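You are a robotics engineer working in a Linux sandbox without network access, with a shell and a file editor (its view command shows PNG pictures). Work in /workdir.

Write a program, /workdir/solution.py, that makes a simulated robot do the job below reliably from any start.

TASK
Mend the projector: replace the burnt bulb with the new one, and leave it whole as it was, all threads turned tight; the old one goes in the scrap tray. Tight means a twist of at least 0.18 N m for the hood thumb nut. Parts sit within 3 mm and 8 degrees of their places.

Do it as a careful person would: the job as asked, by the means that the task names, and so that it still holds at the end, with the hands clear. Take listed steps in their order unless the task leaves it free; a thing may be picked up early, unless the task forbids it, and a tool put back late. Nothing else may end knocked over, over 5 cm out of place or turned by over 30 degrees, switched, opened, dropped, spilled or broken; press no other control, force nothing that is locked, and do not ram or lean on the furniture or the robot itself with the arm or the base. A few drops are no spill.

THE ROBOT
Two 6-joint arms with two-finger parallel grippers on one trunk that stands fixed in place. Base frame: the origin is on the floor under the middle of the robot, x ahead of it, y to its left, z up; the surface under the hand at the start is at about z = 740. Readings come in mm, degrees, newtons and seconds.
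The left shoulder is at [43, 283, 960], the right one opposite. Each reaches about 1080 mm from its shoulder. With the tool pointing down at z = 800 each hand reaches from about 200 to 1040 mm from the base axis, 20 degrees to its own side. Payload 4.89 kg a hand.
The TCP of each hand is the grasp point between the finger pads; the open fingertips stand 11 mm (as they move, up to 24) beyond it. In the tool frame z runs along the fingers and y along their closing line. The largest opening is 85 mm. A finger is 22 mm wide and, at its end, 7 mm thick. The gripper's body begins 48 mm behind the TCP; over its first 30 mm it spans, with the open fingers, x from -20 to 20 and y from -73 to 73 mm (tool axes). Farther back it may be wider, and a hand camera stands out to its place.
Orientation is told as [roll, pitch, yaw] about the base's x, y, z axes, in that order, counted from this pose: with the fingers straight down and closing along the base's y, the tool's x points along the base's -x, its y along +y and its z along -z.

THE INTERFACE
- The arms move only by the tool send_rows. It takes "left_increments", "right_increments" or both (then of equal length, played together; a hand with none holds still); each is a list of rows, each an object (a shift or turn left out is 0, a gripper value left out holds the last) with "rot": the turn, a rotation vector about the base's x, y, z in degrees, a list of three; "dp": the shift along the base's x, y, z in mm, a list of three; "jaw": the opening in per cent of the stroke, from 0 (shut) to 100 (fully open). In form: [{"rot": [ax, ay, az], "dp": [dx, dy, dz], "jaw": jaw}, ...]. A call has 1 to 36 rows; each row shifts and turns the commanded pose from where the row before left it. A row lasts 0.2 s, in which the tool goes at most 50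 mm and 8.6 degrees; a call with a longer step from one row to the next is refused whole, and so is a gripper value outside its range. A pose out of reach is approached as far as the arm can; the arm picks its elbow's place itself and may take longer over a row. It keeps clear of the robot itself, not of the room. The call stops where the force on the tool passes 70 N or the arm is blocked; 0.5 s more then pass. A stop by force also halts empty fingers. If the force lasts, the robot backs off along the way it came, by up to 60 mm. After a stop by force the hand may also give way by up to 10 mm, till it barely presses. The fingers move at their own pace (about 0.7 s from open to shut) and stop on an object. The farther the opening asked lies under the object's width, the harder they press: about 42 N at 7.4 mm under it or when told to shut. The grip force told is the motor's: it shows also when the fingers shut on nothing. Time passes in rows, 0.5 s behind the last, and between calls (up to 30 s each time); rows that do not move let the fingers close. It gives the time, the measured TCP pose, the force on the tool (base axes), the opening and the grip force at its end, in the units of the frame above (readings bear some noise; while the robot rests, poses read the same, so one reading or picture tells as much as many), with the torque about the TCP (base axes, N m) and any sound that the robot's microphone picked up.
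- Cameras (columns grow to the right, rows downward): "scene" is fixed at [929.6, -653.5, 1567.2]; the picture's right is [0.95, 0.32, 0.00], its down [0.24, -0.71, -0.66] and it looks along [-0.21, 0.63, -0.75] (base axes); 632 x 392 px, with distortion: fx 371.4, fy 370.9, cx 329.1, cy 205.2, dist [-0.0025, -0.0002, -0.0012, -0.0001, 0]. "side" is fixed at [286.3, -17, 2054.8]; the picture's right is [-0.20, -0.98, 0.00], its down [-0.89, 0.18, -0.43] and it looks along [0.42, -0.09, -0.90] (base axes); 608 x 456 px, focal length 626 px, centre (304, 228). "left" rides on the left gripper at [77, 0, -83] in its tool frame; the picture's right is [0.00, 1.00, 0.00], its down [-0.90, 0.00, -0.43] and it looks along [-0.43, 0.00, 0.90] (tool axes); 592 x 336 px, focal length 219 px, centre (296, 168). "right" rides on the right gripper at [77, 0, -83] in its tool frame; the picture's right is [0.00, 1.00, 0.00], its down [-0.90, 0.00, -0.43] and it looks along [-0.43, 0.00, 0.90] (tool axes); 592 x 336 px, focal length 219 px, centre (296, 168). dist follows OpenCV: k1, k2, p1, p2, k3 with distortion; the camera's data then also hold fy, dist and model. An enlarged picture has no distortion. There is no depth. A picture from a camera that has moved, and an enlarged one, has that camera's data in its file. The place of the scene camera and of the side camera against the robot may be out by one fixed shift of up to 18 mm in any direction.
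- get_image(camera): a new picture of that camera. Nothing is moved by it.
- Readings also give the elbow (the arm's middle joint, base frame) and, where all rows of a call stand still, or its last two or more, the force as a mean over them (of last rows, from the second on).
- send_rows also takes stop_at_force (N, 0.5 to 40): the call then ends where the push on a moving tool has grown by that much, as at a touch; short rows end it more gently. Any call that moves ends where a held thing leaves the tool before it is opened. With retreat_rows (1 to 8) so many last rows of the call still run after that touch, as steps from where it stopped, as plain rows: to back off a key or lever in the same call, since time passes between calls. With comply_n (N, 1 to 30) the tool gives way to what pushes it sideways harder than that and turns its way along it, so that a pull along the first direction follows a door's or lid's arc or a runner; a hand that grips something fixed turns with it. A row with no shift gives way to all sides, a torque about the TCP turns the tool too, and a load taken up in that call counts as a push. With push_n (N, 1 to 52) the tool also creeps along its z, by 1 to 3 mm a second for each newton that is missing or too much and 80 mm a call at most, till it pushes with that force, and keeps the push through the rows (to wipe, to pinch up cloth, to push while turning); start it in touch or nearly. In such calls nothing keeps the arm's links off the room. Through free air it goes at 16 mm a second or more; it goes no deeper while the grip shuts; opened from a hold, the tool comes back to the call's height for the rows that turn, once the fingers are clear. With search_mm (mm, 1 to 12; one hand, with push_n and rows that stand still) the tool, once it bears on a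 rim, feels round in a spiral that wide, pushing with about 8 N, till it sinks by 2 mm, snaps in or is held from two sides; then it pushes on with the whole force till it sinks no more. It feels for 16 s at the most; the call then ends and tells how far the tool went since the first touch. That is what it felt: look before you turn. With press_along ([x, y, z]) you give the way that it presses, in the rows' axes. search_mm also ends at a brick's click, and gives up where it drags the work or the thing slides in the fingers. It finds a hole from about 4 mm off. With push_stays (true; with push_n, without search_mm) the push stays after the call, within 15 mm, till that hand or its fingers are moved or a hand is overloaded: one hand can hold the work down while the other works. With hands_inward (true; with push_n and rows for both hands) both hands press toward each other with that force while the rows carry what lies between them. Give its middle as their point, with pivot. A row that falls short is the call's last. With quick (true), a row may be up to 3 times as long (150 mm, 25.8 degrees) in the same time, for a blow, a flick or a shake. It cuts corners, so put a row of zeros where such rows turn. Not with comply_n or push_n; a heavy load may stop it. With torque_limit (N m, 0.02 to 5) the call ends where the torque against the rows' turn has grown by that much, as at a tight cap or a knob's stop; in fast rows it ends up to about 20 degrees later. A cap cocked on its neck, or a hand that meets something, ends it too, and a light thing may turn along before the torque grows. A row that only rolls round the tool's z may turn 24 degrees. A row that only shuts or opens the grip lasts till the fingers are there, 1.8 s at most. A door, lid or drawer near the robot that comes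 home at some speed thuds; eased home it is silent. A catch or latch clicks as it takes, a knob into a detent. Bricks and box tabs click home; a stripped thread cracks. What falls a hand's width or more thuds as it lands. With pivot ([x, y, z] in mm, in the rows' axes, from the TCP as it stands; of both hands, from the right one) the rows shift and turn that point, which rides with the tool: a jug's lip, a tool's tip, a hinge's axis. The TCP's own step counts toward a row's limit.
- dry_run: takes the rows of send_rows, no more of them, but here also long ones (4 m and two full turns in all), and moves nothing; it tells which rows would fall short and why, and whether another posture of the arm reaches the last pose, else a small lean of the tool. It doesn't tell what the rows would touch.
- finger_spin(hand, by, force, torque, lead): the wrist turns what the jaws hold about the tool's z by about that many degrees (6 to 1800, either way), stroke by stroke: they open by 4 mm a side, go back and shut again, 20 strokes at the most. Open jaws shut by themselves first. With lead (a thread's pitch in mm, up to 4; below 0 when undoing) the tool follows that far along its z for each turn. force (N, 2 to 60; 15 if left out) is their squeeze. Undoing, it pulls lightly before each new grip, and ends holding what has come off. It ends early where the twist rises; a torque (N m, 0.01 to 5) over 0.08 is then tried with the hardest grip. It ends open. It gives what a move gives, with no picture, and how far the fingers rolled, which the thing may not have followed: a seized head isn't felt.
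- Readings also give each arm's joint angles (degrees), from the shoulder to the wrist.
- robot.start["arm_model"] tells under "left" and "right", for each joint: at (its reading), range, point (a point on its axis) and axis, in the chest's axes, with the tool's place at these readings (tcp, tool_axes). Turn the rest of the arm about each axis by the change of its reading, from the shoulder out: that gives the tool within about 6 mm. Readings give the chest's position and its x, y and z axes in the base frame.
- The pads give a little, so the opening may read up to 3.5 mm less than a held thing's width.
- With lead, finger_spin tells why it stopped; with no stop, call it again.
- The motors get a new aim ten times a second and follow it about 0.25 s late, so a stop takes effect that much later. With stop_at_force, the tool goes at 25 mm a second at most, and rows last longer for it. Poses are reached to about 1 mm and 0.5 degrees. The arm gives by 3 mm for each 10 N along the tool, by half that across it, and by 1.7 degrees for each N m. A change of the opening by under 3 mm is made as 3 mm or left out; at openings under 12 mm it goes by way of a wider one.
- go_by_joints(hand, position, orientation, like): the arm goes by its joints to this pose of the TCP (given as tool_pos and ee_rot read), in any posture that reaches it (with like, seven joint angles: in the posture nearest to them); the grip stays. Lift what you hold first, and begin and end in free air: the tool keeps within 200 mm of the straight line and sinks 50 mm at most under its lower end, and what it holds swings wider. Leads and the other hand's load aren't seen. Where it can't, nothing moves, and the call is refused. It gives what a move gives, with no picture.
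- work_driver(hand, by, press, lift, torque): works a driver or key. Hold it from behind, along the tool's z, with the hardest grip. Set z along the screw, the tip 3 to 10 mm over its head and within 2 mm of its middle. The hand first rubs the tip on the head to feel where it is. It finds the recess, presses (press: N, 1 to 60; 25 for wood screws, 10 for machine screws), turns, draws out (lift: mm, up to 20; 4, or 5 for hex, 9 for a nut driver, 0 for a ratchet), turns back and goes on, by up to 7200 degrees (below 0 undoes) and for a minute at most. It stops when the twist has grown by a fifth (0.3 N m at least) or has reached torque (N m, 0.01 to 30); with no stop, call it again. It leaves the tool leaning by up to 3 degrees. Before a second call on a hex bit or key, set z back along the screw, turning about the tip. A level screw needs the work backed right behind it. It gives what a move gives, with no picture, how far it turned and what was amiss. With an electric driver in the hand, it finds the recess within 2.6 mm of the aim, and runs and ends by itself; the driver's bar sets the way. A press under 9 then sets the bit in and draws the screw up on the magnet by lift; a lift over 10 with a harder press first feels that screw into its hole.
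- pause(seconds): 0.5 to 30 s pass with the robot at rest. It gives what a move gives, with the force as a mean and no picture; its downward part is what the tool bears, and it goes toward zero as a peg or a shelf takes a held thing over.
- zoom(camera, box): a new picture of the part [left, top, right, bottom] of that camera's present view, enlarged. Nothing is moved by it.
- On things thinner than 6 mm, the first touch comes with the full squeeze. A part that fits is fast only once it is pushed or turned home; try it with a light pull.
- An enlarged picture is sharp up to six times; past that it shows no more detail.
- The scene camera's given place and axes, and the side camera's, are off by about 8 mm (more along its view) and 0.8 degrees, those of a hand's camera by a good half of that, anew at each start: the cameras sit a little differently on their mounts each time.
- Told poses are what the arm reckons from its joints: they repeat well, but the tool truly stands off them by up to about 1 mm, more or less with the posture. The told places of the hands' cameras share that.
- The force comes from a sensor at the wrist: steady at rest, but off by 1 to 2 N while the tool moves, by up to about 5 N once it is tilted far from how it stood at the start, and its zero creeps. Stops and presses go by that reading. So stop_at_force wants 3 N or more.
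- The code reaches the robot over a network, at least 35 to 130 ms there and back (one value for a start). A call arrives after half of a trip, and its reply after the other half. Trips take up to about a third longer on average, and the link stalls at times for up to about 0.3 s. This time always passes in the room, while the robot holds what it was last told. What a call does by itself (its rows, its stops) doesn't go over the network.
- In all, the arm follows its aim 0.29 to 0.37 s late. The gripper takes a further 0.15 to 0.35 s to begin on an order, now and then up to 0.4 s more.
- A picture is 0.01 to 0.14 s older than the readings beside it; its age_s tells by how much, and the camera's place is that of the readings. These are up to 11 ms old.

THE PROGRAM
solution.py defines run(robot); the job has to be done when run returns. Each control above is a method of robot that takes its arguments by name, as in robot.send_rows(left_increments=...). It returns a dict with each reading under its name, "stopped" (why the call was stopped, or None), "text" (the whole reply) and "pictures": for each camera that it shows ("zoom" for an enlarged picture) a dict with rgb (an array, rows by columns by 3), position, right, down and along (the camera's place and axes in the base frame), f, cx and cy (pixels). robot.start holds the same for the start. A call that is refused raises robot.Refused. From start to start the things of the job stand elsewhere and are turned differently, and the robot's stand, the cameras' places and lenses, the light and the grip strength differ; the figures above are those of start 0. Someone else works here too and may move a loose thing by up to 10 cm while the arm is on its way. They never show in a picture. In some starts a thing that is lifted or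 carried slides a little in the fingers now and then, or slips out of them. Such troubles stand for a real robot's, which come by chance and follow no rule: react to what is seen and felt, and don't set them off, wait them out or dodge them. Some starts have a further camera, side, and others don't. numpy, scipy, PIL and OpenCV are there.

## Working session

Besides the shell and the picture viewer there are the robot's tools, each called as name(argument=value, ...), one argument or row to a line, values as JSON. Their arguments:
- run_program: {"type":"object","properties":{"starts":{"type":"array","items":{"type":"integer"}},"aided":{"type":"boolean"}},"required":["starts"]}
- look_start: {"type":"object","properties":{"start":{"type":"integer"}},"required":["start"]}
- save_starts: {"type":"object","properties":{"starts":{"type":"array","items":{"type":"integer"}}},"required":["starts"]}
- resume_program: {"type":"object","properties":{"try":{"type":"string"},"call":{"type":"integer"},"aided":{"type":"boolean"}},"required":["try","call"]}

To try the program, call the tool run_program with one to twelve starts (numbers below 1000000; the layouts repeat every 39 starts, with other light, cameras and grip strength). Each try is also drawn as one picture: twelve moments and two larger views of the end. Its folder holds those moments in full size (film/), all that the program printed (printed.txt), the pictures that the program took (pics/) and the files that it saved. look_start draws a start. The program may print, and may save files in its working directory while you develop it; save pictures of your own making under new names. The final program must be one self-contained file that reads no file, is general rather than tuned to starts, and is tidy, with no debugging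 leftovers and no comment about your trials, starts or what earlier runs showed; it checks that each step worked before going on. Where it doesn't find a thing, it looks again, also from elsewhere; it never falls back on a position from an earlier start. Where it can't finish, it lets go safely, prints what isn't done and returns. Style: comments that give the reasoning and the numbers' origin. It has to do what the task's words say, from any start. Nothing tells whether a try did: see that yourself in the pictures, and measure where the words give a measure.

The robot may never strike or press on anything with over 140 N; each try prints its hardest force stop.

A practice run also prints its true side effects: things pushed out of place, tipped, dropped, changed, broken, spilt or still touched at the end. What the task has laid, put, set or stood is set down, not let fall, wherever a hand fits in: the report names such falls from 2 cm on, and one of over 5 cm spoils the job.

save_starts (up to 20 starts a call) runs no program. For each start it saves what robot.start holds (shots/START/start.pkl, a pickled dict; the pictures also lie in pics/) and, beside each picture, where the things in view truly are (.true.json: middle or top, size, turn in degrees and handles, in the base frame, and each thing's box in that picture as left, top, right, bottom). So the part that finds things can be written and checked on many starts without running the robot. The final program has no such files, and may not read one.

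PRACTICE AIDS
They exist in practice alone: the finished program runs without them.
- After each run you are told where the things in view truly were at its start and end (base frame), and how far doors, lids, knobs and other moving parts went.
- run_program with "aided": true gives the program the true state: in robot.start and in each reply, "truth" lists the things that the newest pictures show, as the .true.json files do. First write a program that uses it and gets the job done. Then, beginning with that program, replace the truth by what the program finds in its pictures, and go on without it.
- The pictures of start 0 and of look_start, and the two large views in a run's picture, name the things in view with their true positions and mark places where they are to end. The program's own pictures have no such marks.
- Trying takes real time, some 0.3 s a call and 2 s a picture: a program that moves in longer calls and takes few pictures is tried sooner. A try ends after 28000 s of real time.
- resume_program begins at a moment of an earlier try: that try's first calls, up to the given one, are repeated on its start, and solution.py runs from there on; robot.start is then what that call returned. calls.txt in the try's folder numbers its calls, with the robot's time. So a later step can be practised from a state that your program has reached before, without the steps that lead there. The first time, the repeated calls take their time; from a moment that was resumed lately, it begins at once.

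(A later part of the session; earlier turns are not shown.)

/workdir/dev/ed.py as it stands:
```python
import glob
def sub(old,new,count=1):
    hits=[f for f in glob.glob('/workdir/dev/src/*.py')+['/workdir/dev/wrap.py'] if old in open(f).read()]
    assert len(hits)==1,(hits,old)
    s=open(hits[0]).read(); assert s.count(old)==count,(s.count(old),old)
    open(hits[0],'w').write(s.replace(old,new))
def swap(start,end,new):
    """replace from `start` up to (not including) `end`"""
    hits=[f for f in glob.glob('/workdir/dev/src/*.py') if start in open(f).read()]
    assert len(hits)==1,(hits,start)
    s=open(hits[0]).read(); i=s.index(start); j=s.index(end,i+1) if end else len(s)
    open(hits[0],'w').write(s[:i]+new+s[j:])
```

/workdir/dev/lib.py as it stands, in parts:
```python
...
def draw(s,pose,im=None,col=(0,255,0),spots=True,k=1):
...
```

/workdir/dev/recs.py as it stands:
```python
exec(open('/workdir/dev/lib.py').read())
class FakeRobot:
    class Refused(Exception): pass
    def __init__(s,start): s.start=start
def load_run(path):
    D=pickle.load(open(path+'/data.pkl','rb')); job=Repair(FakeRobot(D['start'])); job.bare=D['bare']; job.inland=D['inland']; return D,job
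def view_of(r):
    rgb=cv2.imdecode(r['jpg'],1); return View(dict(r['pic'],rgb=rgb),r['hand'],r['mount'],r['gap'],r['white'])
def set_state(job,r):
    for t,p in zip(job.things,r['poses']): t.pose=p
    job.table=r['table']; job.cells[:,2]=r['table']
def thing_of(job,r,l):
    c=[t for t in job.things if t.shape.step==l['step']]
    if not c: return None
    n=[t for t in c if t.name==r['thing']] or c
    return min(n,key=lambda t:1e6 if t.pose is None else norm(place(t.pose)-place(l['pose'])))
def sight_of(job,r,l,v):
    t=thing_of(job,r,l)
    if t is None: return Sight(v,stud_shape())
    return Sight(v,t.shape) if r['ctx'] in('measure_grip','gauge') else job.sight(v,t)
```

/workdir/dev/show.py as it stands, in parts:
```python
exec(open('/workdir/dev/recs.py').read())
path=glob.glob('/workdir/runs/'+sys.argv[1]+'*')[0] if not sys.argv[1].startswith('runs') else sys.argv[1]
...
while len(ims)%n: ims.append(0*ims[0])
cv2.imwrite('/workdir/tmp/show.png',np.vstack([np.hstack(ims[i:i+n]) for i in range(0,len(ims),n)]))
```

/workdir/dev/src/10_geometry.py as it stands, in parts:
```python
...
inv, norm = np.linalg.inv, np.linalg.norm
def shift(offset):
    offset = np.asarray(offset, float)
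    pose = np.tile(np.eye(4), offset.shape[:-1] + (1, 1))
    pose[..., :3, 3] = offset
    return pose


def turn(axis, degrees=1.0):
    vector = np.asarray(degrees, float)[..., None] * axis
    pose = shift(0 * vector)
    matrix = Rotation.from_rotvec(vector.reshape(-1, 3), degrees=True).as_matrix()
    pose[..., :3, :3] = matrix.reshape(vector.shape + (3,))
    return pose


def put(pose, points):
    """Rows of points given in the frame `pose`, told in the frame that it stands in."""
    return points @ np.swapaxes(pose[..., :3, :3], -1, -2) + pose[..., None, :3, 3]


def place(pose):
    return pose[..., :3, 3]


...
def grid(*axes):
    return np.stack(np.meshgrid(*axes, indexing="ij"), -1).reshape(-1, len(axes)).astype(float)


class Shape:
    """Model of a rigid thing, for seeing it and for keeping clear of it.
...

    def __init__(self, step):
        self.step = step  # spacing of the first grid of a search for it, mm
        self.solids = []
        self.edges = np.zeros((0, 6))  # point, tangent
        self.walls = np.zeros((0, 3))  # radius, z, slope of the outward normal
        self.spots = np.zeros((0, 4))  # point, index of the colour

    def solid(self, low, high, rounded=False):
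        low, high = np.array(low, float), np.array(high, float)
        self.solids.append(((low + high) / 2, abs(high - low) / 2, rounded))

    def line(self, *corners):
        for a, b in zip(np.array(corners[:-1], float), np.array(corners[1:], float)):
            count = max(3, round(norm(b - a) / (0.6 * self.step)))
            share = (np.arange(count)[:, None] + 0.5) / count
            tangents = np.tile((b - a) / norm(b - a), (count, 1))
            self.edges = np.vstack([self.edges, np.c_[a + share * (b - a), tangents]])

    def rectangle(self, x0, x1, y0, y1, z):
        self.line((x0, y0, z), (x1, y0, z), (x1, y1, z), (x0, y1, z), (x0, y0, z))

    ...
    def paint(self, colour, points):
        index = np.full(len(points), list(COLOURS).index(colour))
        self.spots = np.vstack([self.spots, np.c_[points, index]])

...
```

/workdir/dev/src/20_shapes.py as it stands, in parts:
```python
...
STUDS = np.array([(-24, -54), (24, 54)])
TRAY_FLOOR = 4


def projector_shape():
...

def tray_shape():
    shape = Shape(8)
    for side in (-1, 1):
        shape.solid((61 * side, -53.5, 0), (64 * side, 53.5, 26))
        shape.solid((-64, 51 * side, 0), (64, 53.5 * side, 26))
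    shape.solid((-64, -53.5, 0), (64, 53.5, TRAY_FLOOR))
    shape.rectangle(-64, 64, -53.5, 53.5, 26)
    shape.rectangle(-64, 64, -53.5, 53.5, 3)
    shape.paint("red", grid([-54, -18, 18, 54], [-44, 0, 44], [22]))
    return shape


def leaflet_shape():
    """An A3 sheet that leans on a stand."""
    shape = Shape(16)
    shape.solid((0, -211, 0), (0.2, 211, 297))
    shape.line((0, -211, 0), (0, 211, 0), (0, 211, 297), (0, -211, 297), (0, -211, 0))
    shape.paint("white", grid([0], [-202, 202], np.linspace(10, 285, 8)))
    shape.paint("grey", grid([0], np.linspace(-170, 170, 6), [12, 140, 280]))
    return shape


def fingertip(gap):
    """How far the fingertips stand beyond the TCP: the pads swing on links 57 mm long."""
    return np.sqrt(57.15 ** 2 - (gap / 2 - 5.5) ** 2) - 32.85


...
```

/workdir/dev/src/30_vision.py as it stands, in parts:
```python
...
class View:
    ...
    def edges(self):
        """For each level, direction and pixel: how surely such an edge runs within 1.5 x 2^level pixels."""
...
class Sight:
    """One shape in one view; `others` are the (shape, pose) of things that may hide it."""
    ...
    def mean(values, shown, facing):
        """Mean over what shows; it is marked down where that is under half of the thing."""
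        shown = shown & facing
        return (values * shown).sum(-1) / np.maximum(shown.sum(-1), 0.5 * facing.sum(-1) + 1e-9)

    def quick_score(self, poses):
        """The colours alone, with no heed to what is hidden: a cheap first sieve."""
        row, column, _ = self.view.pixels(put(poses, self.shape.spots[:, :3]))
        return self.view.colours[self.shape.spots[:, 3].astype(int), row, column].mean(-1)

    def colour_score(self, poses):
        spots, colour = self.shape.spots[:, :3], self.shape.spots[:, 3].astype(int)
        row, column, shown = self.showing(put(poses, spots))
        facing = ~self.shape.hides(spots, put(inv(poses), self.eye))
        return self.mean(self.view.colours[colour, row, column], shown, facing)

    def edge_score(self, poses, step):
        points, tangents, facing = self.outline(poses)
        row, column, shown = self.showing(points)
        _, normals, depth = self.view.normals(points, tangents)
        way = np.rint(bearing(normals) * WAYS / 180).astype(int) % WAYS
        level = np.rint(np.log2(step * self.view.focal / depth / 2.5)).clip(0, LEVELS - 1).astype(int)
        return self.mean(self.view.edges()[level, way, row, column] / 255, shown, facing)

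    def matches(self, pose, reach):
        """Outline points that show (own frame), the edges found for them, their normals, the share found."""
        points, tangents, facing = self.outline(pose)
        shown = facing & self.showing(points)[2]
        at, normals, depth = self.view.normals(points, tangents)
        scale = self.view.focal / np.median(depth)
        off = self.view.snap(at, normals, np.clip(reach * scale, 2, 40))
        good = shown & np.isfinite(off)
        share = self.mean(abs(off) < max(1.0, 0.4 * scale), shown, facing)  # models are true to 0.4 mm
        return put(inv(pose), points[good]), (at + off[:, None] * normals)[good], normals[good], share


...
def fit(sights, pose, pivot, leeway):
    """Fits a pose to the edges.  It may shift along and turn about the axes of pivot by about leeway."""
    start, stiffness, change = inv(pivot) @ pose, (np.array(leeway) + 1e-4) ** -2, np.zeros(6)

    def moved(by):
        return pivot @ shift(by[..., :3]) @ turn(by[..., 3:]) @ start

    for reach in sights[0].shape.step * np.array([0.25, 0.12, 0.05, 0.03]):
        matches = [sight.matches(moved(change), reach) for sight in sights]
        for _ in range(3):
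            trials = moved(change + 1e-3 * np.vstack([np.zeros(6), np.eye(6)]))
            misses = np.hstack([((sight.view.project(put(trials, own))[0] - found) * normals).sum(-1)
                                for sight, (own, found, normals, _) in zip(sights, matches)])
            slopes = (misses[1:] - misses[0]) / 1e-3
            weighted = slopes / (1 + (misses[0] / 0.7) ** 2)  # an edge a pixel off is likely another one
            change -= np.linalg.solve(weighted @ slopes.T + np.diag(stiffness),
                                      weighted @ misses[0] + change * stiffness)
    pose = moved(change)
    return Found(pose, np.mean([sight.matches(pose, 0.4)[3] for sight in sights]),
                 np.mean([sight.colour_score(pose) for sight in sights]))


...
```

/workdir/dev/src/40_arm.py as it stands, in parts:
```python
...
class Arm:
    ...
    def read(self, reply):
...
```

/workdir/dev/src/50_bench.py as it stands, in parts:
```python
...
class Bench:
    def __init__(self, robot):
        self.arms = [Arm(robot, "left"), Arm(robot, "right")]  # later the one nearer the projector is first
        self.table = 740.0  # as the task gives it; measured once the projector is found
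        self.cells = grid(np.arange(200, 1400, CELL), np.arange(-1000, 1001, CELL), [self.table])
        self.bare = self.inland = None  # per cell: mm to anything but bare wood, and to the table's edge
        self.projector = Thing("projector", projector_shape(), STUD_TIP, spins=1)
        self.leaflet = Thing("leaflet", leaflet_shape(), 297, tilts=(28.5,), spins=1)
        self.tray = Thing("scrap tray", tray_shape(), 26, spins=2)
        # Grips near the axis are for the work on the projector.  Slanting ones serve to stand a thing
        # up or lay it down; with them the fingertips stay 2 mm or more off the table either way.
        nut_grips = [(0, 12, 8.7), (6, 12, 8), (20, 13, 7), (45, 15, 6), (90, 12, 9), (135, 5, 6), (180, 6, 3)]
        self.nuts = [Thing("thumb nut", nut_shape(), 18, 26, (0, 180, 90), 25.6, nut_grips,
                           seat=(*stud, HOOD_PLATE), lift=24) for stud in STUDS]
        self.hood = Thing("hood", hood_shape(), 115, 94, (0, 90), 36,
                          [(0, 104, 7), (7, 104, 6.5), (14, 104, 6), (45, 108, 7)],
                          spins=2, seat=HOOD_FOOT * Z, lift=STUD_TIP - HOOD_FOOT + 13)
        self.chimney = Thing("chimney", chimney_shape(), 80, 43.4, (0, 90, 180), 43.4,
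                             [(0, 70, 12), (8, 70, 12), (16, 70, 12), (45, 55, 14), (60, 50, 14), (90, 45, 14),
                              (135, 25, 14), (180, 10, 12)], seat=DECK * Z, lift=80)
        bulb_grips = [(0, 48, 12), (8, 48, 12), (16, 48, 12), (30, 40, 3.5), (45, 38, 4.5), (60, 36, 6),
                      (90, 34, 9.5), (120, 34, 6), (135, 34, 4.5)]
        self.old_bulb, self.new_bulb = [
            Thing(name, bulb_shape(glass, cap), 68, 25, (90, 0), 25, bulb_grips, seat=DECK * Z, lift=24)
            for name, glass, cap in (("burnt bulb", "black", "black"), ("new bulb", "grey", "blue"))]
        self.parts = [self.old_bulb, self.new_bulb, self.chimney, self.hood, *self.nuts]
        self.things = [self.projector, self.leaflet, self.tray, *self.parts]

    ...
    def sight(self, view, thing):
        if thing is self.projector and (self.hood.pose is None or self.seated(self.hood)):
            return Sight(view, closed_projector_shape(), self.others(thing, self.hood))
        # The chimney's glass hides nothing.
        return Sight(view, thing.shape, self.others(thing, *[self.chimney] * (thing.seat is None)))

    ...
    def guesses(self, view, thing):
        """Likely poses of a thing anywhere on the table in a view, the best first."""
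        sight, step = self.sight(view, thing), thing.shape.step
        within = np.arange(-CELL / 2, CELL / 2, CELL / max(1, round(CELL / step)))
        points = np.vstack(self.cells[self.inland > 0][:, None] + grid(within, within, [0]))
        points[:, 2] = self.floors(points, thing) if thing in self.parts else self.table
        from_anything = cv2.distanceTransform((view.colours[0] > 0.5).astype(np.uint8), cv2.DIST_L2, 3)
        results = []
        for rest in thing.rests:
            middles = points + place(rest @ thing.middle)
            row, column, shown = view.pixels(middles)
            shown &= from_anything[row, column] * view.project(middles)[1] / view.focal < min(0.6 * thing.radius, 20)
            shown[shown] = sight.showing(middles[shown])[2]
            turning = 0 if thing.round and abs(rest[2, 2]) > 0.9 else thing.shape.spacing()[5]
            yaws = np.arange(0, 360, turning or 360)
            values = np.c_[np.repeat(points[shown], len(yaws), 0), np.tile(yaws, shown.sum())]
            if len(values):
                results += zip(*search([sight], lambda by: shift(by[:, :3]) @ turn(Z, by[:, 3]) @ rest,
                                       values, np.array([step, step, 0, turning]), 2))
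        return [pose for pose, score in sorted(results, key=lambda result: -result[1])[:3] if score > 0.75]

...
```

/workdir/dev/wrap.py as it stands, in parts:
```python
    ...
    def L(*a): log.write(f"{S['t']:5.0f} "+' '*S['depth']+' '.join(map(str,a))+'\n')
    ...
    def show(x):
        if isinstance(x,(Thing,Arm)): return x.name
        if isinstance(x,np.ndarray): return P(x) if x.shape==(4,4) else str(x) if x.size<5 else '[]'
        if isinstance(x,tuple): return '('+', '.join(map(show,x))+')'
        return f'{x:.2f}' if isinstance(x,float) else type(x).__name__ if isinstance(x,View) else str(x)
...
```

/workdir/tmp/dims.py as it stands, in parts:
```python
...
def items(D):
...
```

```bash
cd /workdir && dev/lg 012_start11 420 740 | grep -v locate | cut -c1-140 | head -90
```

```text
 421 < inspect chimney True [780. 52. 771.1] tilt0 b-0 err [0. 0. -0.9] truetilt 0
 427 < measure_grip chimney None [779.7 51.9 851.4] tilt0 b-0 err [-0.3 -0.1 -0.6] truetilt 0
 427 > set_down left [590. -140. 739.1] tilt0 b-47
 434 < measure_grip chimney None [590.1 -139.9 758.7] tilt0 b-47 err [0.1 0. -1.3] truetilt 0
 444 < inspect chimney True [590.2 -139.6 739.1] tilt0 b-47 err [0.2 0.4 -0.9] truetilt 0
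 444 > scrap burnt bulb
 444 < plan burnt bulb None [780. 52.3 771.1] tilt0 b-0
 444 > set_aside burnt bulb
 444 <plan burnt bulb left grip0 -> [500. 30. 739.1] tilt0 b-42
 444 > take left burnt bulb [0. 0. 59.9] tilt180 b-165
 451 < inspect burnt bulb True [779.8 52.3 771.1] tilt0 b-0 err [-0.2 0.3 -0.9] truetilt 0
 456 < inspect burnt bulb True [779.8 52.4 771.1] tilt0 b-0 err [-0.2 0.4 -0.9] truetilt 0
 458 > pull_out left
 465 < measure_grip burnt bulb None [779. 52.4 795.7] tilt0 b-0 err [-1. 0.4 -0.3] truetilt 0
 465 > set_down left [500. 30. 739.1] tilt0 b-42
 471 < measure_grip burnt bulb None [500.5 29.7 758.8] tilt0 b-42 err [-0.7 0.7 -0.2] truetilt 0
 481 < inspect burnt bulb True [500.1 29.5 739.1] tilt0 b-42 err [-0.9 -0.5 -0.9] truetilt 0 cpu3.6
 481 > scrap burnt bulb
 481 < plan burnt bulb None [500.1 29.5 739.1] tilt0 b-42 err [-0.9 -0.5 -0.9] truetilt 0
 481 > set_aside burnt bulb
 481 <plan burnt bulb left grip0 -> [500. 30. 739.1] tilt0 b-42
 481 > take left burnt bulb [0. 0. 59.9] tilt180 b-165
 488 < inspect burnt bulb True [500.4 29.7 739.1] tilt0 b-42 err [-0.6 -0.3 -0.9] truetilt 0
 492 < inspect burnt bulb True [500.8 29.6 739.1] tilt0 b-42 err [-0.2 -0.4 -0.9] truetilt 0
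 496 < measure_grip burnt bulb None [500. 30.2 759.9] tilt0 b-42 err [-1.1 0.1 -0.1] truetilt 0
 496 > set_down left [500. 30. 739.1] tilt0 b-42
 496 < measure_grip burnt bulb None [499.9 30.1 759.9] tilt0 b-42 err [-0.1 0.1 -0.1] truetilt 0
 506 < inspect burnt bulb True [499.8 29.9 739.1] tilt0 b-42 err [-0.2 -0.1 -0.9] truetilt 0
 506 > scrap burnt bulb
 506 < plan burnt bulb None [499.8 29.9 739.1] tilt0 b-42 err [-0.2 -0.1 -0.9] truetilt 0
 506 > set_aside burnt bulb
 506 <plan burnt bulb left grip0 -> [500. 30. 739.1] tilt0 b-42
 506 > take left burnt bulb [0. 0. 59.9] tilt180 b-165
 509 < inspect burnt bulb True [499.8 29.8 739.1] tilt0 b-42 err [-0.2 -0.2 -0.9] truetilt 0
 514 < inspect burnt bulb True [500.6 29.6 739.1] tilt0 b-42 err [0.6 -0.4 -0.9] truetilt 0
 518 < measure_grip burnt bulb None [499.5 29.6 759.9] tilt0 b-42 err [-0.5 0.6 -0.1] truetilt 0
 518 > set_down left [500. 30. 739.1] tilt0 b-42
 518 < measure_grip burnt bulb None [499.5 29.6 759.9] tilt0 b-42 err [-0.5 0.6 -0.1] truetilt 0
 528 < inspect burnt bulb True [499.9 30. 739.1] tilt0 b-42 err [-0.1 0. -0.9] truetilt 0
 528 > scrap burnt bulb
 528 < plan burnt bulb None [499.9 30. 739.1] tilt0 b-42 err [-0.1 0. -0.9] truetilt 0
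 528 > set_aside burnt bulb
 528 <plan burnt bulb left grip0 -> [500. 30. 739.1] tilt0 b-42
 528 > take left burnt bulb [0. 0. 59.9] tilt180 b-165
 530 < inspect burnt bulb True [499.9 30. 739.1] tilt0 b-42 err [-0.1 0. -0.9] truetilt 0 cpu3.8
 538 < inspect burnt bulb True [500.3 30.1 739.1] tilt0 b-42 err [0.3 0.1 -0.9] truetilt 0
 542 < measure_grip burnt bulb None [499.6 30.3 759.5] tilt0 b-42 err [-0.4 0.3 0.5] truetilt 0
 542 > set_down left [500. 30. 739.1] tilt0 b-42
 542 < measure_grip burnt bulb None [499.6 30.3 759.5] tilt0 b-42 err [-0.4 0.3 0.5] truetilt 0
 552 < inspect burnt bulb True [500.3 29.1 739.1] tilt0 b-42 err [0.3 0.1 -0.9] truetilt 0
 552 > scrap burnt bulb
 552 < plan burnt bulb None [500.3 29.1 739.1] tilt0 b-42 err [0.3 0.1 -0.9] truetilt 0
 552 > set_aside burnt bulb
 552 <plan burnt bulb left grip0 -> [500. 30. 739.1] tilt0 b-42
 552 > take left burnt bulb [0. 0. 59.9] tilt180 b-165
 554 < inspect burnt bulb True [500.3 29.2 739.1] tilt0 b-42 err [0.3 0.2 -0.9] truetilt 0
 559 < inspect burnt bulb True [500.7 29.1 739.1] tilt0 b-42 err [0.7 0.1 -0.9] truetilt 0
 563 < measure_grip burnt bulb None [499.9 29.5 759.5] tilt0 b-42 err [-0.1 0.5 -0.5] truetilt 0
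 563 > set_down left [500. 30. 739.1] tilt0 b-42
 563 < measure_grip burnt bulb None [500. 29.5 759.4] tilt0 b-42 err [0. 0.5 -0.6] truetilt 0
 573 < inspect burnt bulb True [500.5 29.7 739.1] tilt0 b-42 err [0.5 -0.3 -0.9] truetilt 0
 573 > scrap burnt bulb
 573 < plan burnt bulb None [500.5 29.7 739.1] tilt0 b-42 err [0.5 -0.3 -0.9] truetilt 0
 573 > set_aside burnt bulb
 573 <plan burnt bulb left grip0 -> [500. 30. 739.1] tilt0 b-42
 573 > take left burnt bulb [0. 0. 59.9] tilt180 b-165
 575 < inspect burnt bulb True [500.5 29.8 739.1] tilt0 b-42 err [0.5 -0.2 -0.9] truetilt 0
 580 < inspect burnt bulb True [500.9 29.8 739.1] tilt0 b-42 err [0.9 -0.2 -0.9] truetilt 0
 584 < measure_grip burnt bulb None [499.8 30.3 760.1] tilt0 b-42 err [-0.2 0.3 0.1] truetilt 0
 584 > set_down left [500. 30. 739.1] tilt0 b-42
 584 < measure_grip burnt bulb None [499.7 30.3 760.2] tilt0 b-42 err [-0.3 0.3 0.2] truetilt 0
 593 < inspect burnt bulb True [500. 30.2 739.1] tilt0 b-42 err [0. 0.2 -0.9] truetilt 0
 593 > scrap burnt bulb
 593 <plan burnt bulb left grip45 -> [796.5 -390.1 755.6] tilt90 b141
 593 > take left burnt bulb [-13.7 0. 51.7] tilt135 b-0
 602 < inspect burnt bulb True [518.6 9.3 725.] tilt20 b127 err [11.7 -11.7 -17.] truetilt 0 cpu3.5
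## 602 Setback: the burnt bulb needs another grip.
 602 > scrap burnt bulb
 602 < plan burnt bulb None [518.6 9.3 725.] tilt20 b127 err [11.7 -11.7 -17.] truetilt 0
 602 > set_aside burnt bulb
 602 <plan burnt bulb left grip0 -> [500. 20. 739.1] tilt0 b-42
 602 > take left burnt bulb [0. 0. 59.9] tilt180 b-165
 615 < inspect burnt bulb True [500.8 29.6 737.] tilt1 b-43 err [1.5 -0.8 -3.] truetilt 0 cpu3.9
 623 < inspect burnt bulb True [500.6 30.2 737.] tilt1 b-43 err [1.2 -0.1 -3.] truetilt 0
 628 < measure_grip burnt bulb None [500.2 30.2 757.2] tilt1 b-43 err [0.9 -0.2 -2.8] truetilt 0
 628 > set_down left [500. 20. 739.1] tilt0 b-42
 630 < measure_grip burnt bulb None [500.1 19.6 758.5] tilt0 b-42 err [1.2 -0.4 -3.5] truetilt 1
 641 < inspect burnt bulb True [522.5 8.8 740.4] tilt24 b154 err [11.3 -5.2 -2.4] truetilt 0 cpu4.2
 641 > scrap burnt bulb
 641 < plan burnt bulb None [522.5 8.8 740.4] tilt24 b154 err [11.3 -5.2 -2.4] truetilt 0
```

```bash
cd /workdir && dev/lg 012_start2 40 414 | grep -v locate | grep -v 'thumb nut' | head -48 | tail -30; cat > tmp/a.py <<'EOF'
exec(open('/workdir/dev/recs.py').read())
D,job=load_run('runs/012_start5')
ims=[]
for r in D['rec']:
    for t in r['truth']:
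        if t['name']=='leaflet': L=t
print(L)
for no in (37,45):
    r=[r for r in D['rec'] if r['no']==no][0]; set_state(job,r); v=view_of(r)
    th=job.leaflet; s=job.sight(v,th)
    pose=shift((*L['centre'][:2],740))@turn(Z,-3)@th.rests[0]
    print(place(pose@th.middle),s.colour_score(pose),s.edge_score(pose,16),s.edge_score(pose,2),s.quick_score(pose))
    f=fit([s],pose,shift(place(pose)),(10,10,0,0,0,5)); print(f[1:])
    ims.append(draw(s,f.pose,k=2))
    c=place(pose@th.middle); print(job.inland[norm(job.cells[:,:2]-c[:2],axis=1).argmin()])
cv2.imwrite('tmp/show.png',np.vstack(ims))
EOF
python3 tmp/a.py
```

```text
 65 < spot leaflet None None
 69 < inspect leaflet True [389.7 263. 740.] tilt29 b-0
 69 < spot leaflet None [389.7 263. 740.] tilt29 b-0
 69 > seek new bulb
 74 < inspect new bulb True [634.3 10.4 752.5] tilt90 b9 err [-2. 0.5 0.5] truetilt 90
 74 < spot new bulb None [634.3 10.4 752.5] tilt90 b9 err [-2. 0.5 0.5] truetilt 90 cpu3.4
 74 > vantage left [828.4 151.6 890.5] 70 []
 86 < inspect hood True [829.8 151.8 772.8] tilt0 b-0 err [-0.2 -0.2 0.3] truetilt 0
 86 > gauge
 86 > vantage left [828.4 151.6 886.8] 70 []
 88 < inspect projector True [829.5 151.8 739.8] tilt0 b-0 err [-0.6 -0.2 -0.2] truetilt 0
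 186 > set_down left [830. 330. 739.8] tilt0 b8
 376 > set_down left [670. 120. 739.8] tilt0 b4
 394 > set_aside hood
 394 <plan hood left grip0 -> [620. 340. 739.8] tilt0 b67
 394 > take left hood [0. 0. 119.9] tilt180 b180
 400 < inspect hood True [829.9 151.6 772.8] tilt0 b-0 err [-0.1 -0.4 -0.7] truetilt 0
 406 < inspect hood True [830.4 151.8 772.8] tilt0 b-0 err [0.4 -0.2 -0.7] truetilt 0
 414 < measure_grip hood None [830. 151.5 892.] tilt0 b-0 err [0.1 -0.5 -0.5] truetilt 0
 414 > set_down left [620. 340. 739.8] tilt0 b67
## 414 Setback: the left hand has no free way.
 414 > set_aside hood
 414 <plan hood left grip0 -> [620. 340. 739.8] tilt0 b67
 414 > take left hood [-0.1 0.1 120.8] tilt180 b-180
 414 > set_down left [620. 340. 739.8] tilt0 b67
## 414 Setback: the left hand has no free way.
 414 > set_aside hood
 414 <plan hood left grip0 -> [620. 340. 739.8] tilt0 b67
 414 > take left hood [-0.1 0.1 120.8] tilt180 b-180
 414 > set_down left [620. 340. 739.8] tilt0 b67
{'name': 'leaflet', 'centre': [1071.0, 49.0, 873.0], 'size': [420.0, 193.0, 265.0], 'yaw': -93.0, 'tilt': 0, 'foot_top_z': [740.0, 1005.0]}
[1071.    49.   870.5] 0.9565217391304348 0.8897698209718672 0.7618925831202046 0.85294116
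(np.float64(0.48936170212765956), np.float64(0.9565217391304348))
190.0
[1071.    49.   870.5] 1.0 0.8572258533042847 0.7063664972161704 0.8320612
(np.float64(0.7710843373493976), np.float64(1.0))
190.0
```

View /workdir/tmp/show.png

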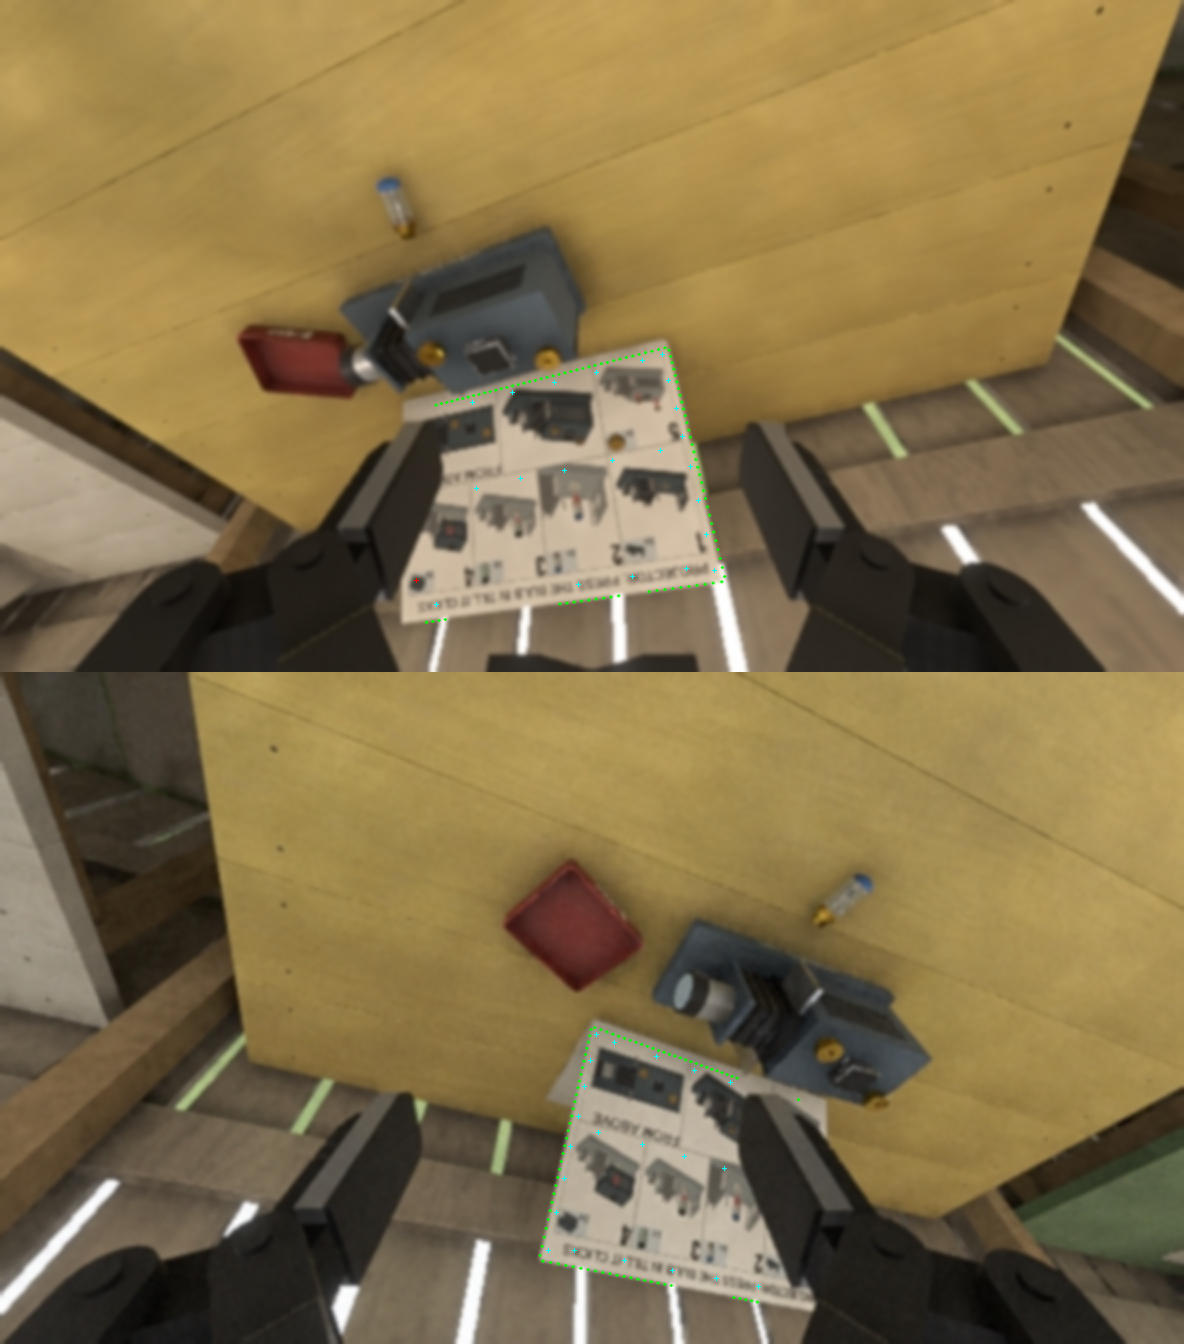

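```bash
cd /workdir && cat >> dev/recs.py <<'EOF'
NAMES={'thumb nut':'hood thumb nut','hood':'lamp hood','chimney':'lamp chimney','projector':'projector body'}
def collect(runs,name,pred=lambda r,job:True):
    out=[]
    for p in runs:
        D,job=load_run(p)
        for r in D['rec']:
            if r['thing']==name and r['loc'] and r['ctx']!='gauge':
                set_state(job,r)
                if pred(r,job):
                    v=view_of(r); s=sight_of(job,r,r['loc'][0],v); out.append((p,r,s))
    return out
def tune(items,make,p0,steps,leeway=(2,2,.3,0,0,1),rounds=2):
    def sc(p):
        sh=make(**p); return np.mean([fit([Sight(s.view,sh,s.others)],pose,shift(place(pose)),leeway).edges for s,pose in items])
    p=dict(p0); best=sc(p); print('start',best)
    for k in range(rounds):
        for n,st in steps.items():
            vals=[p[n]+st*i/2**k for i in (-3,-2,-1,0,1,2,3)]; s=np.array([sc(dict(p,**{n:v})) for v in vals]); sm=np.convolve(np.pad(s,1,'edge'),[.25,.5,.25],'valid')
            p[n]=round(vals[sm.argmax()],2); print(n,p[n],s)
    return p
EOF
cat > tmp/a.py <<'EOF'
exec(open('/workdir/dev/recs.py').read())
runs=sorted(glob.glob('runs/01[12]_*'))
it=[(s,r['loc'][0]['found'][0]) for p,r,s in collect(runs,'scrap tray')]
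print(len(it))
def make(a,b,h,a0,b0,h0,ai,bi,hi):
    shape=Shape(8)
    for side in (-1, 1):
        shape.solid((ai * side, -b0, h0), (a0 * side, b0, h))
        shape.solid((-a0, bi * side, h0), (a0, b0 * side, h))
    shape.solid((-a0,-b0,h0),(a0,b0,h0+1))
    for x,y,z in ((a,b,h),(a0,b0,h0),(ai,bi,hi)):
        for side in(-1,1):
            shape.line((x*side,-y+8,z),(x*side,y-8,z)); shape.line((-x+8,y*side,z),(x-8,y*side,z))
    shape.paint("red", grid([-54, -18, 18, 54], [-44, 0, 44], [22]))
    return shape
p=tune(it,make,dict(a=63,b=53,h=26,a0=63,b0=53,h0=2,ai=60,bi=50,hi=27),dict(a=.5,b=.5,h=.7,a0=.5,b0=.5,h0=1,ai=.5,bi=.5,hi=.7))
print(p)
sh=make(**p); ims=[]
for s,pose in it[-9:]:
    s=Sight(s.view,sh,s.others); f=fit([s],pose,shift(place(pose)),(2,2,.3,0,0,1)); ims.append(draw(s,f.pose)); print(f[1:])
cv2.imwrite('tmp/show.png',np.vstack([np.hstack(ims[i:i+3]) for i in (0,3,6)]))
EOF
python3 tmp/a.py
```

```text
8
start 0.47212494130324667
a 63.5 [0.42 0.44 0.42 0.47 0.5  0.46 0.48]
b 52.5 [0.44 0.47 0.55 0.5  0.47 0.46 0.47]
h 26.0 [0.41 0.45 0.52 0.55 0.47 0.43 0.48]
a0 64.0 [0.53 0.53 0.54 0.55 0.54 0.55 0.55]
b0 52.5 [0.54 0.57 0.58 0.55 0.52 0.5  0.53]
h0 2.0 [0.55 0.52 0.51 0.58 0.54 0.47 0.5 ]
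ai 60.5 [0.53 0.53 0.54 0.58 0.6  0.59 0.58]
bi 50.0 [0.5  0.52 0.56 0.6  0.56 0.52 0.48]
hi 27.0 [0.54 0.55 0.56 0.6  0.53 0.46 0.47]
a 63.5 [0.53 0.55 0.6  0.6  0.56 0.52 0.52]
b 52.5 [0.53 0.53 0.58 0.6  0.57 0.54 0.51]
h 26.0 [0.46 0.53 0.58 0.6  0.56 0.52 0.54]
a0 64.0 [0.57 0.57 0.59 0.6  0.6  0.57 0.58]
b0 52.5 [0.58 0.59 0.59 0.6  0.6  0.58 0.55]
h0 2.0 [0.5  0.5  0.57 0.6  0.58 0.55 0.5 ]
ai 60.75 [0.57 0.58 0.58 0.6  0.6  0.59 0.58]
bi 50.0 [0.53 0.56 0.56 0.6  0.55 0.56 0.54]
hi 26.65 [0.54 0.57 0.59 0.6  0.56 0.52 0.47]
{'a': 63.5, 'b': 52.5, 'h': 26.0, 'a0': 64.0, 'b0': 52.5, 'h0': 2.0, 'ai': 60.75, 'bi': 50.0, 'hi': 26.65}
(np.float64(0.6229508196721312), np.float64(1.0))
(np.float64(0.6153846153846154), np.float64(1.0))
(np.float64(0.3883495145631068), np.float64(0.9843664169311523))
(np.float64(0.5846994535519126), np.float64(1.0))
(np.float64(0.5891891891891892), np.float64(1.0))
(np.float64(0.5543478260869565), np.float64(1.0))
(np.float64(0.6699029126213593), np.float64(0.9936324755350748))
(np.float64(0.6627218934911243), np.float64(0.9753532409667969))Traceback (most recent call last):
  File "/workdir/tmp/a.py", line 21, in <module>
    cv2.imwrite('tmp/show.png',np.vstack([np.hstack(ims[i:i+3]) for i in (0,3,6)]))
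                               ~~~~~~~~~^^^^^^^^^^^^^^^^^^^^^^^^^^^^^^^^^^^^^^^^^^
    return _nx.concatenate(arrs, 0, dtype=dtype, casting=casting)
           ~~~~~~~~~~~~~~~^^^^^^^^^^^^^^^^^^^^^^^^^^^^^^^^^^^^^^^
ValueError: all the input array dimensions except for the concatenation axis must match exactly, but along dimension 1, the array at index 0 has size 1776 and the array at index 2 has size 1184
```

View /workdir/tmp/show.png

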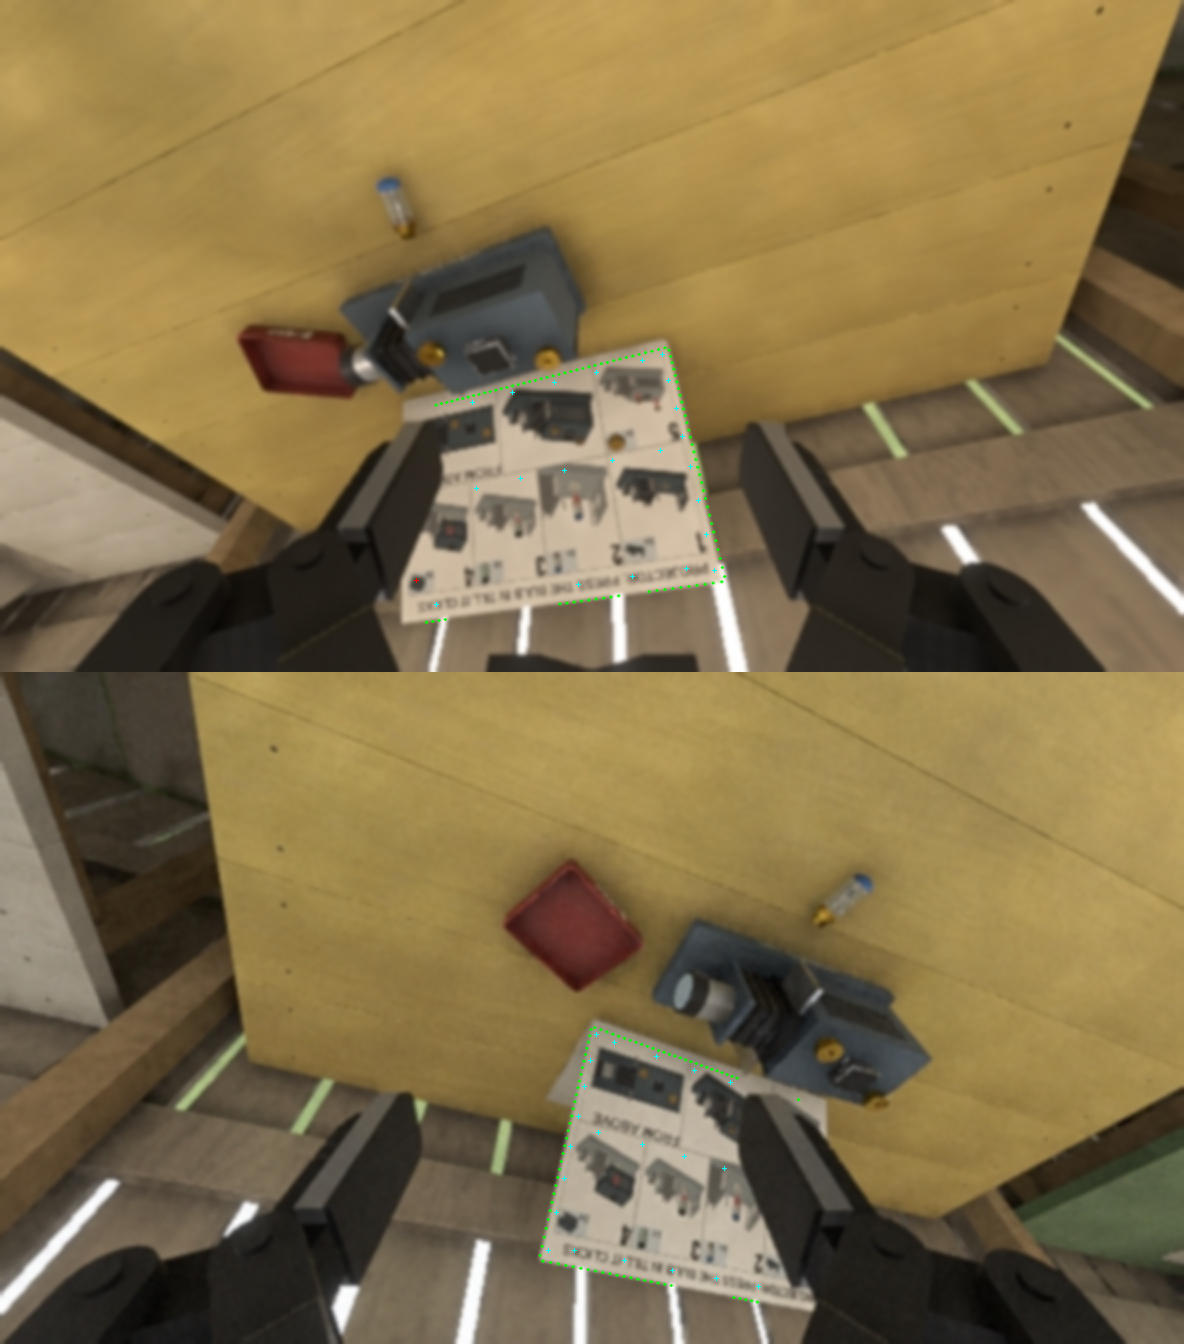

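```bash
cd /workdir && python3 - <<'EOF'
exec(open('/workdir/dev/ed.py').read())
sub('''    def __init__(self, step):
        self.step = step  # spacing of the first grid of a search for it, mm
''','''    def __init__(self, step, slack=0.4):
        self.step = step  # spacing of the first grid of a search for it, mm
        self.slack = slack  # how far its true edges may lie from these, mm
''')
sub('''max(1.0, 0.4 * scale), shown, facing)  # models are true to 0.4 mm''','''max(1.0, self.shape.slack * scale), shown, facing)''')
sub('''sight.matches(pose, 0.4)[3]''','''sight.matches(pose, sight.shape.slack)[3]''')
swap('def tray_shape','def fingertip','''def tray_shape():
    shape = Shape(8, slack=1.3)  # its edges are rounded
    for side in (-1, 1):
        shape.solid((61 * side, -53, 0), (64 * side, 53, 26))
        shape.solid((-64, 50 * side, 0), (64, 53 * side, 26))
    shape.solid((-64, -53, 0), (64, 53, TRAY_FLOOR))
    for z in (2, 26):
        shape.rectangle(-64, 64, -53, 53, z)
    shape.paint("red", grid([-54, -18, 18, 54], [-44, 0, 44], [22]))
    return shape


def leaflet_shape():
    """An A3 sheet that leans back on a stand, whose foot reaches 12 mm ahead of it."""
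    shape, table = Shape(16, slack=4), turn(Y, -LEAFLET_LEAN)
    shape.solid((0, -210, 0), (0.2, 210, 298))
    shape.line((0, 210, 0), (0, 210, 298), (0, -210, 298), (0, -210, 0))
    shape.line(*put(table, grid([-12], [-210, 210], [0])))
    shape.paint("white", grid([0], [-198, 198], np.linspace(15, 280, 6)))
    shape.paint("grey", grid([0], np.linspace(-150, 150, 4), [15, 140, 280]))
    shape.paint("wood", put(table, grid([-45, 0, 45], [-235, 235], [0])))
    shape.paint("wood", put(table, grid([-35], np.linspace(-190, 190, 6), [0])))
    return shape


''')
sub('TRAY_FLOOR = 4\n','TRAY_FLOOR, LEAFLET_LEAN = 4, 28.5\n')
sub('tilts=(28.5,)','tilts=(LEAFLET_LEAN,)')
sub('self.cells[self.inland > 0]','self.cells[self.inland > 0.3 * thing.radius]')
EOF
cat > tmp/a.py <<'EOF'
exec(open('/workdir/dev/recs.py').read())
D,job=load_run('runs/012_start5'); it=[]
for r in D['rec']:
    if r['no'] in (297,334,362):
        set_state(job,r); it.append((job.sight(view_of(r),job.projector),shift((830,102,740))))
def make(a,yi,yo,h,cy,cy2,cx,ch,ly,lx,lh):
    shape=projector_shape(); shape.edges=shape.edges[shape.edges[:,2]<30]; shape.solids=shape.solids[:2]
    for s in(-1,1):
        shape.rectangle(-a,a,s*yi,s*yo,h); shape.rectangle(s*46,s*cx,cy,cy2,ch)
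    shape.line((-lx, ly, 45), (-lx, ly, lh), (lx, ly, lh), (lx, ly, 45))
    return shape
p=tune(it,make,dict(a=41,yi=71,yo=76,h=124,cy=-88,cy2=-81,cx=69,ch=104,ly=-149,lx=34,lh=112),dict(a=1,yi=1,yo=1,h=1,cy=1,cy2=1,cx=1,ch=1,ly=1,lx=1,lh=1),leeway=(.1,.1,.1,0,0,.05))
print(p)
sh=make(**p); ims=[]
for s,pose in it[:2]:
    s=Sight(s.view,sh,s.others); ims.append(draw(s,pose,k=2))
cv2.imwrite('tmp/show.png',np.vstack(ims))
EOF
python3 tmp/a.py | tail -12
```

```text
a 41.0 [0.58 0.59 0.59 0.58 0.58 0.58 0.57]
yi 72.5 [0.5  0.5  0.5  0.59 0.59 0.52 0.51]
yo 75.5 [0.52 0.56 0.61 0.59 0.52 0.51 0.53]
h 123.5 [0.54 0.59 0.61 0.61 0.59 0.55 0.46]
cy -88.0 [0.59 0.59 0.61 0.61 0.6  0.59 0.59]
cy2 -82.5 [0.62 0.62 0.61 0.61 0.6  0.6  0.6 ]
cx 70.0 [0.61 0.61 0.62 0.62 0.61 0.6  0.6 ]
ch 103.0 [0.6  0.61 0.61 0.62 0.61 0.61 0.6 ]
ly -149.0 [0.59 0.59 0.59 0.62 0.6  0.57 0.56]
lx 32.5 [0.62 0.61 0.59 0.62 0.61 0.61 0.59]
lh 111.5 [0.59 0.62 0.62 0.62 0.59 0.59 0.59]
{'a': 41.0, 'yi': 72.5, 'yo': 75.5, 'h': 123.5, 'cy': -88.0, 'cy2': -82.5, 'cx': 70.0, 'ch': 103.0, 'ly': -149.0, 'lx': 32.5, 'lh': 111.5}
```

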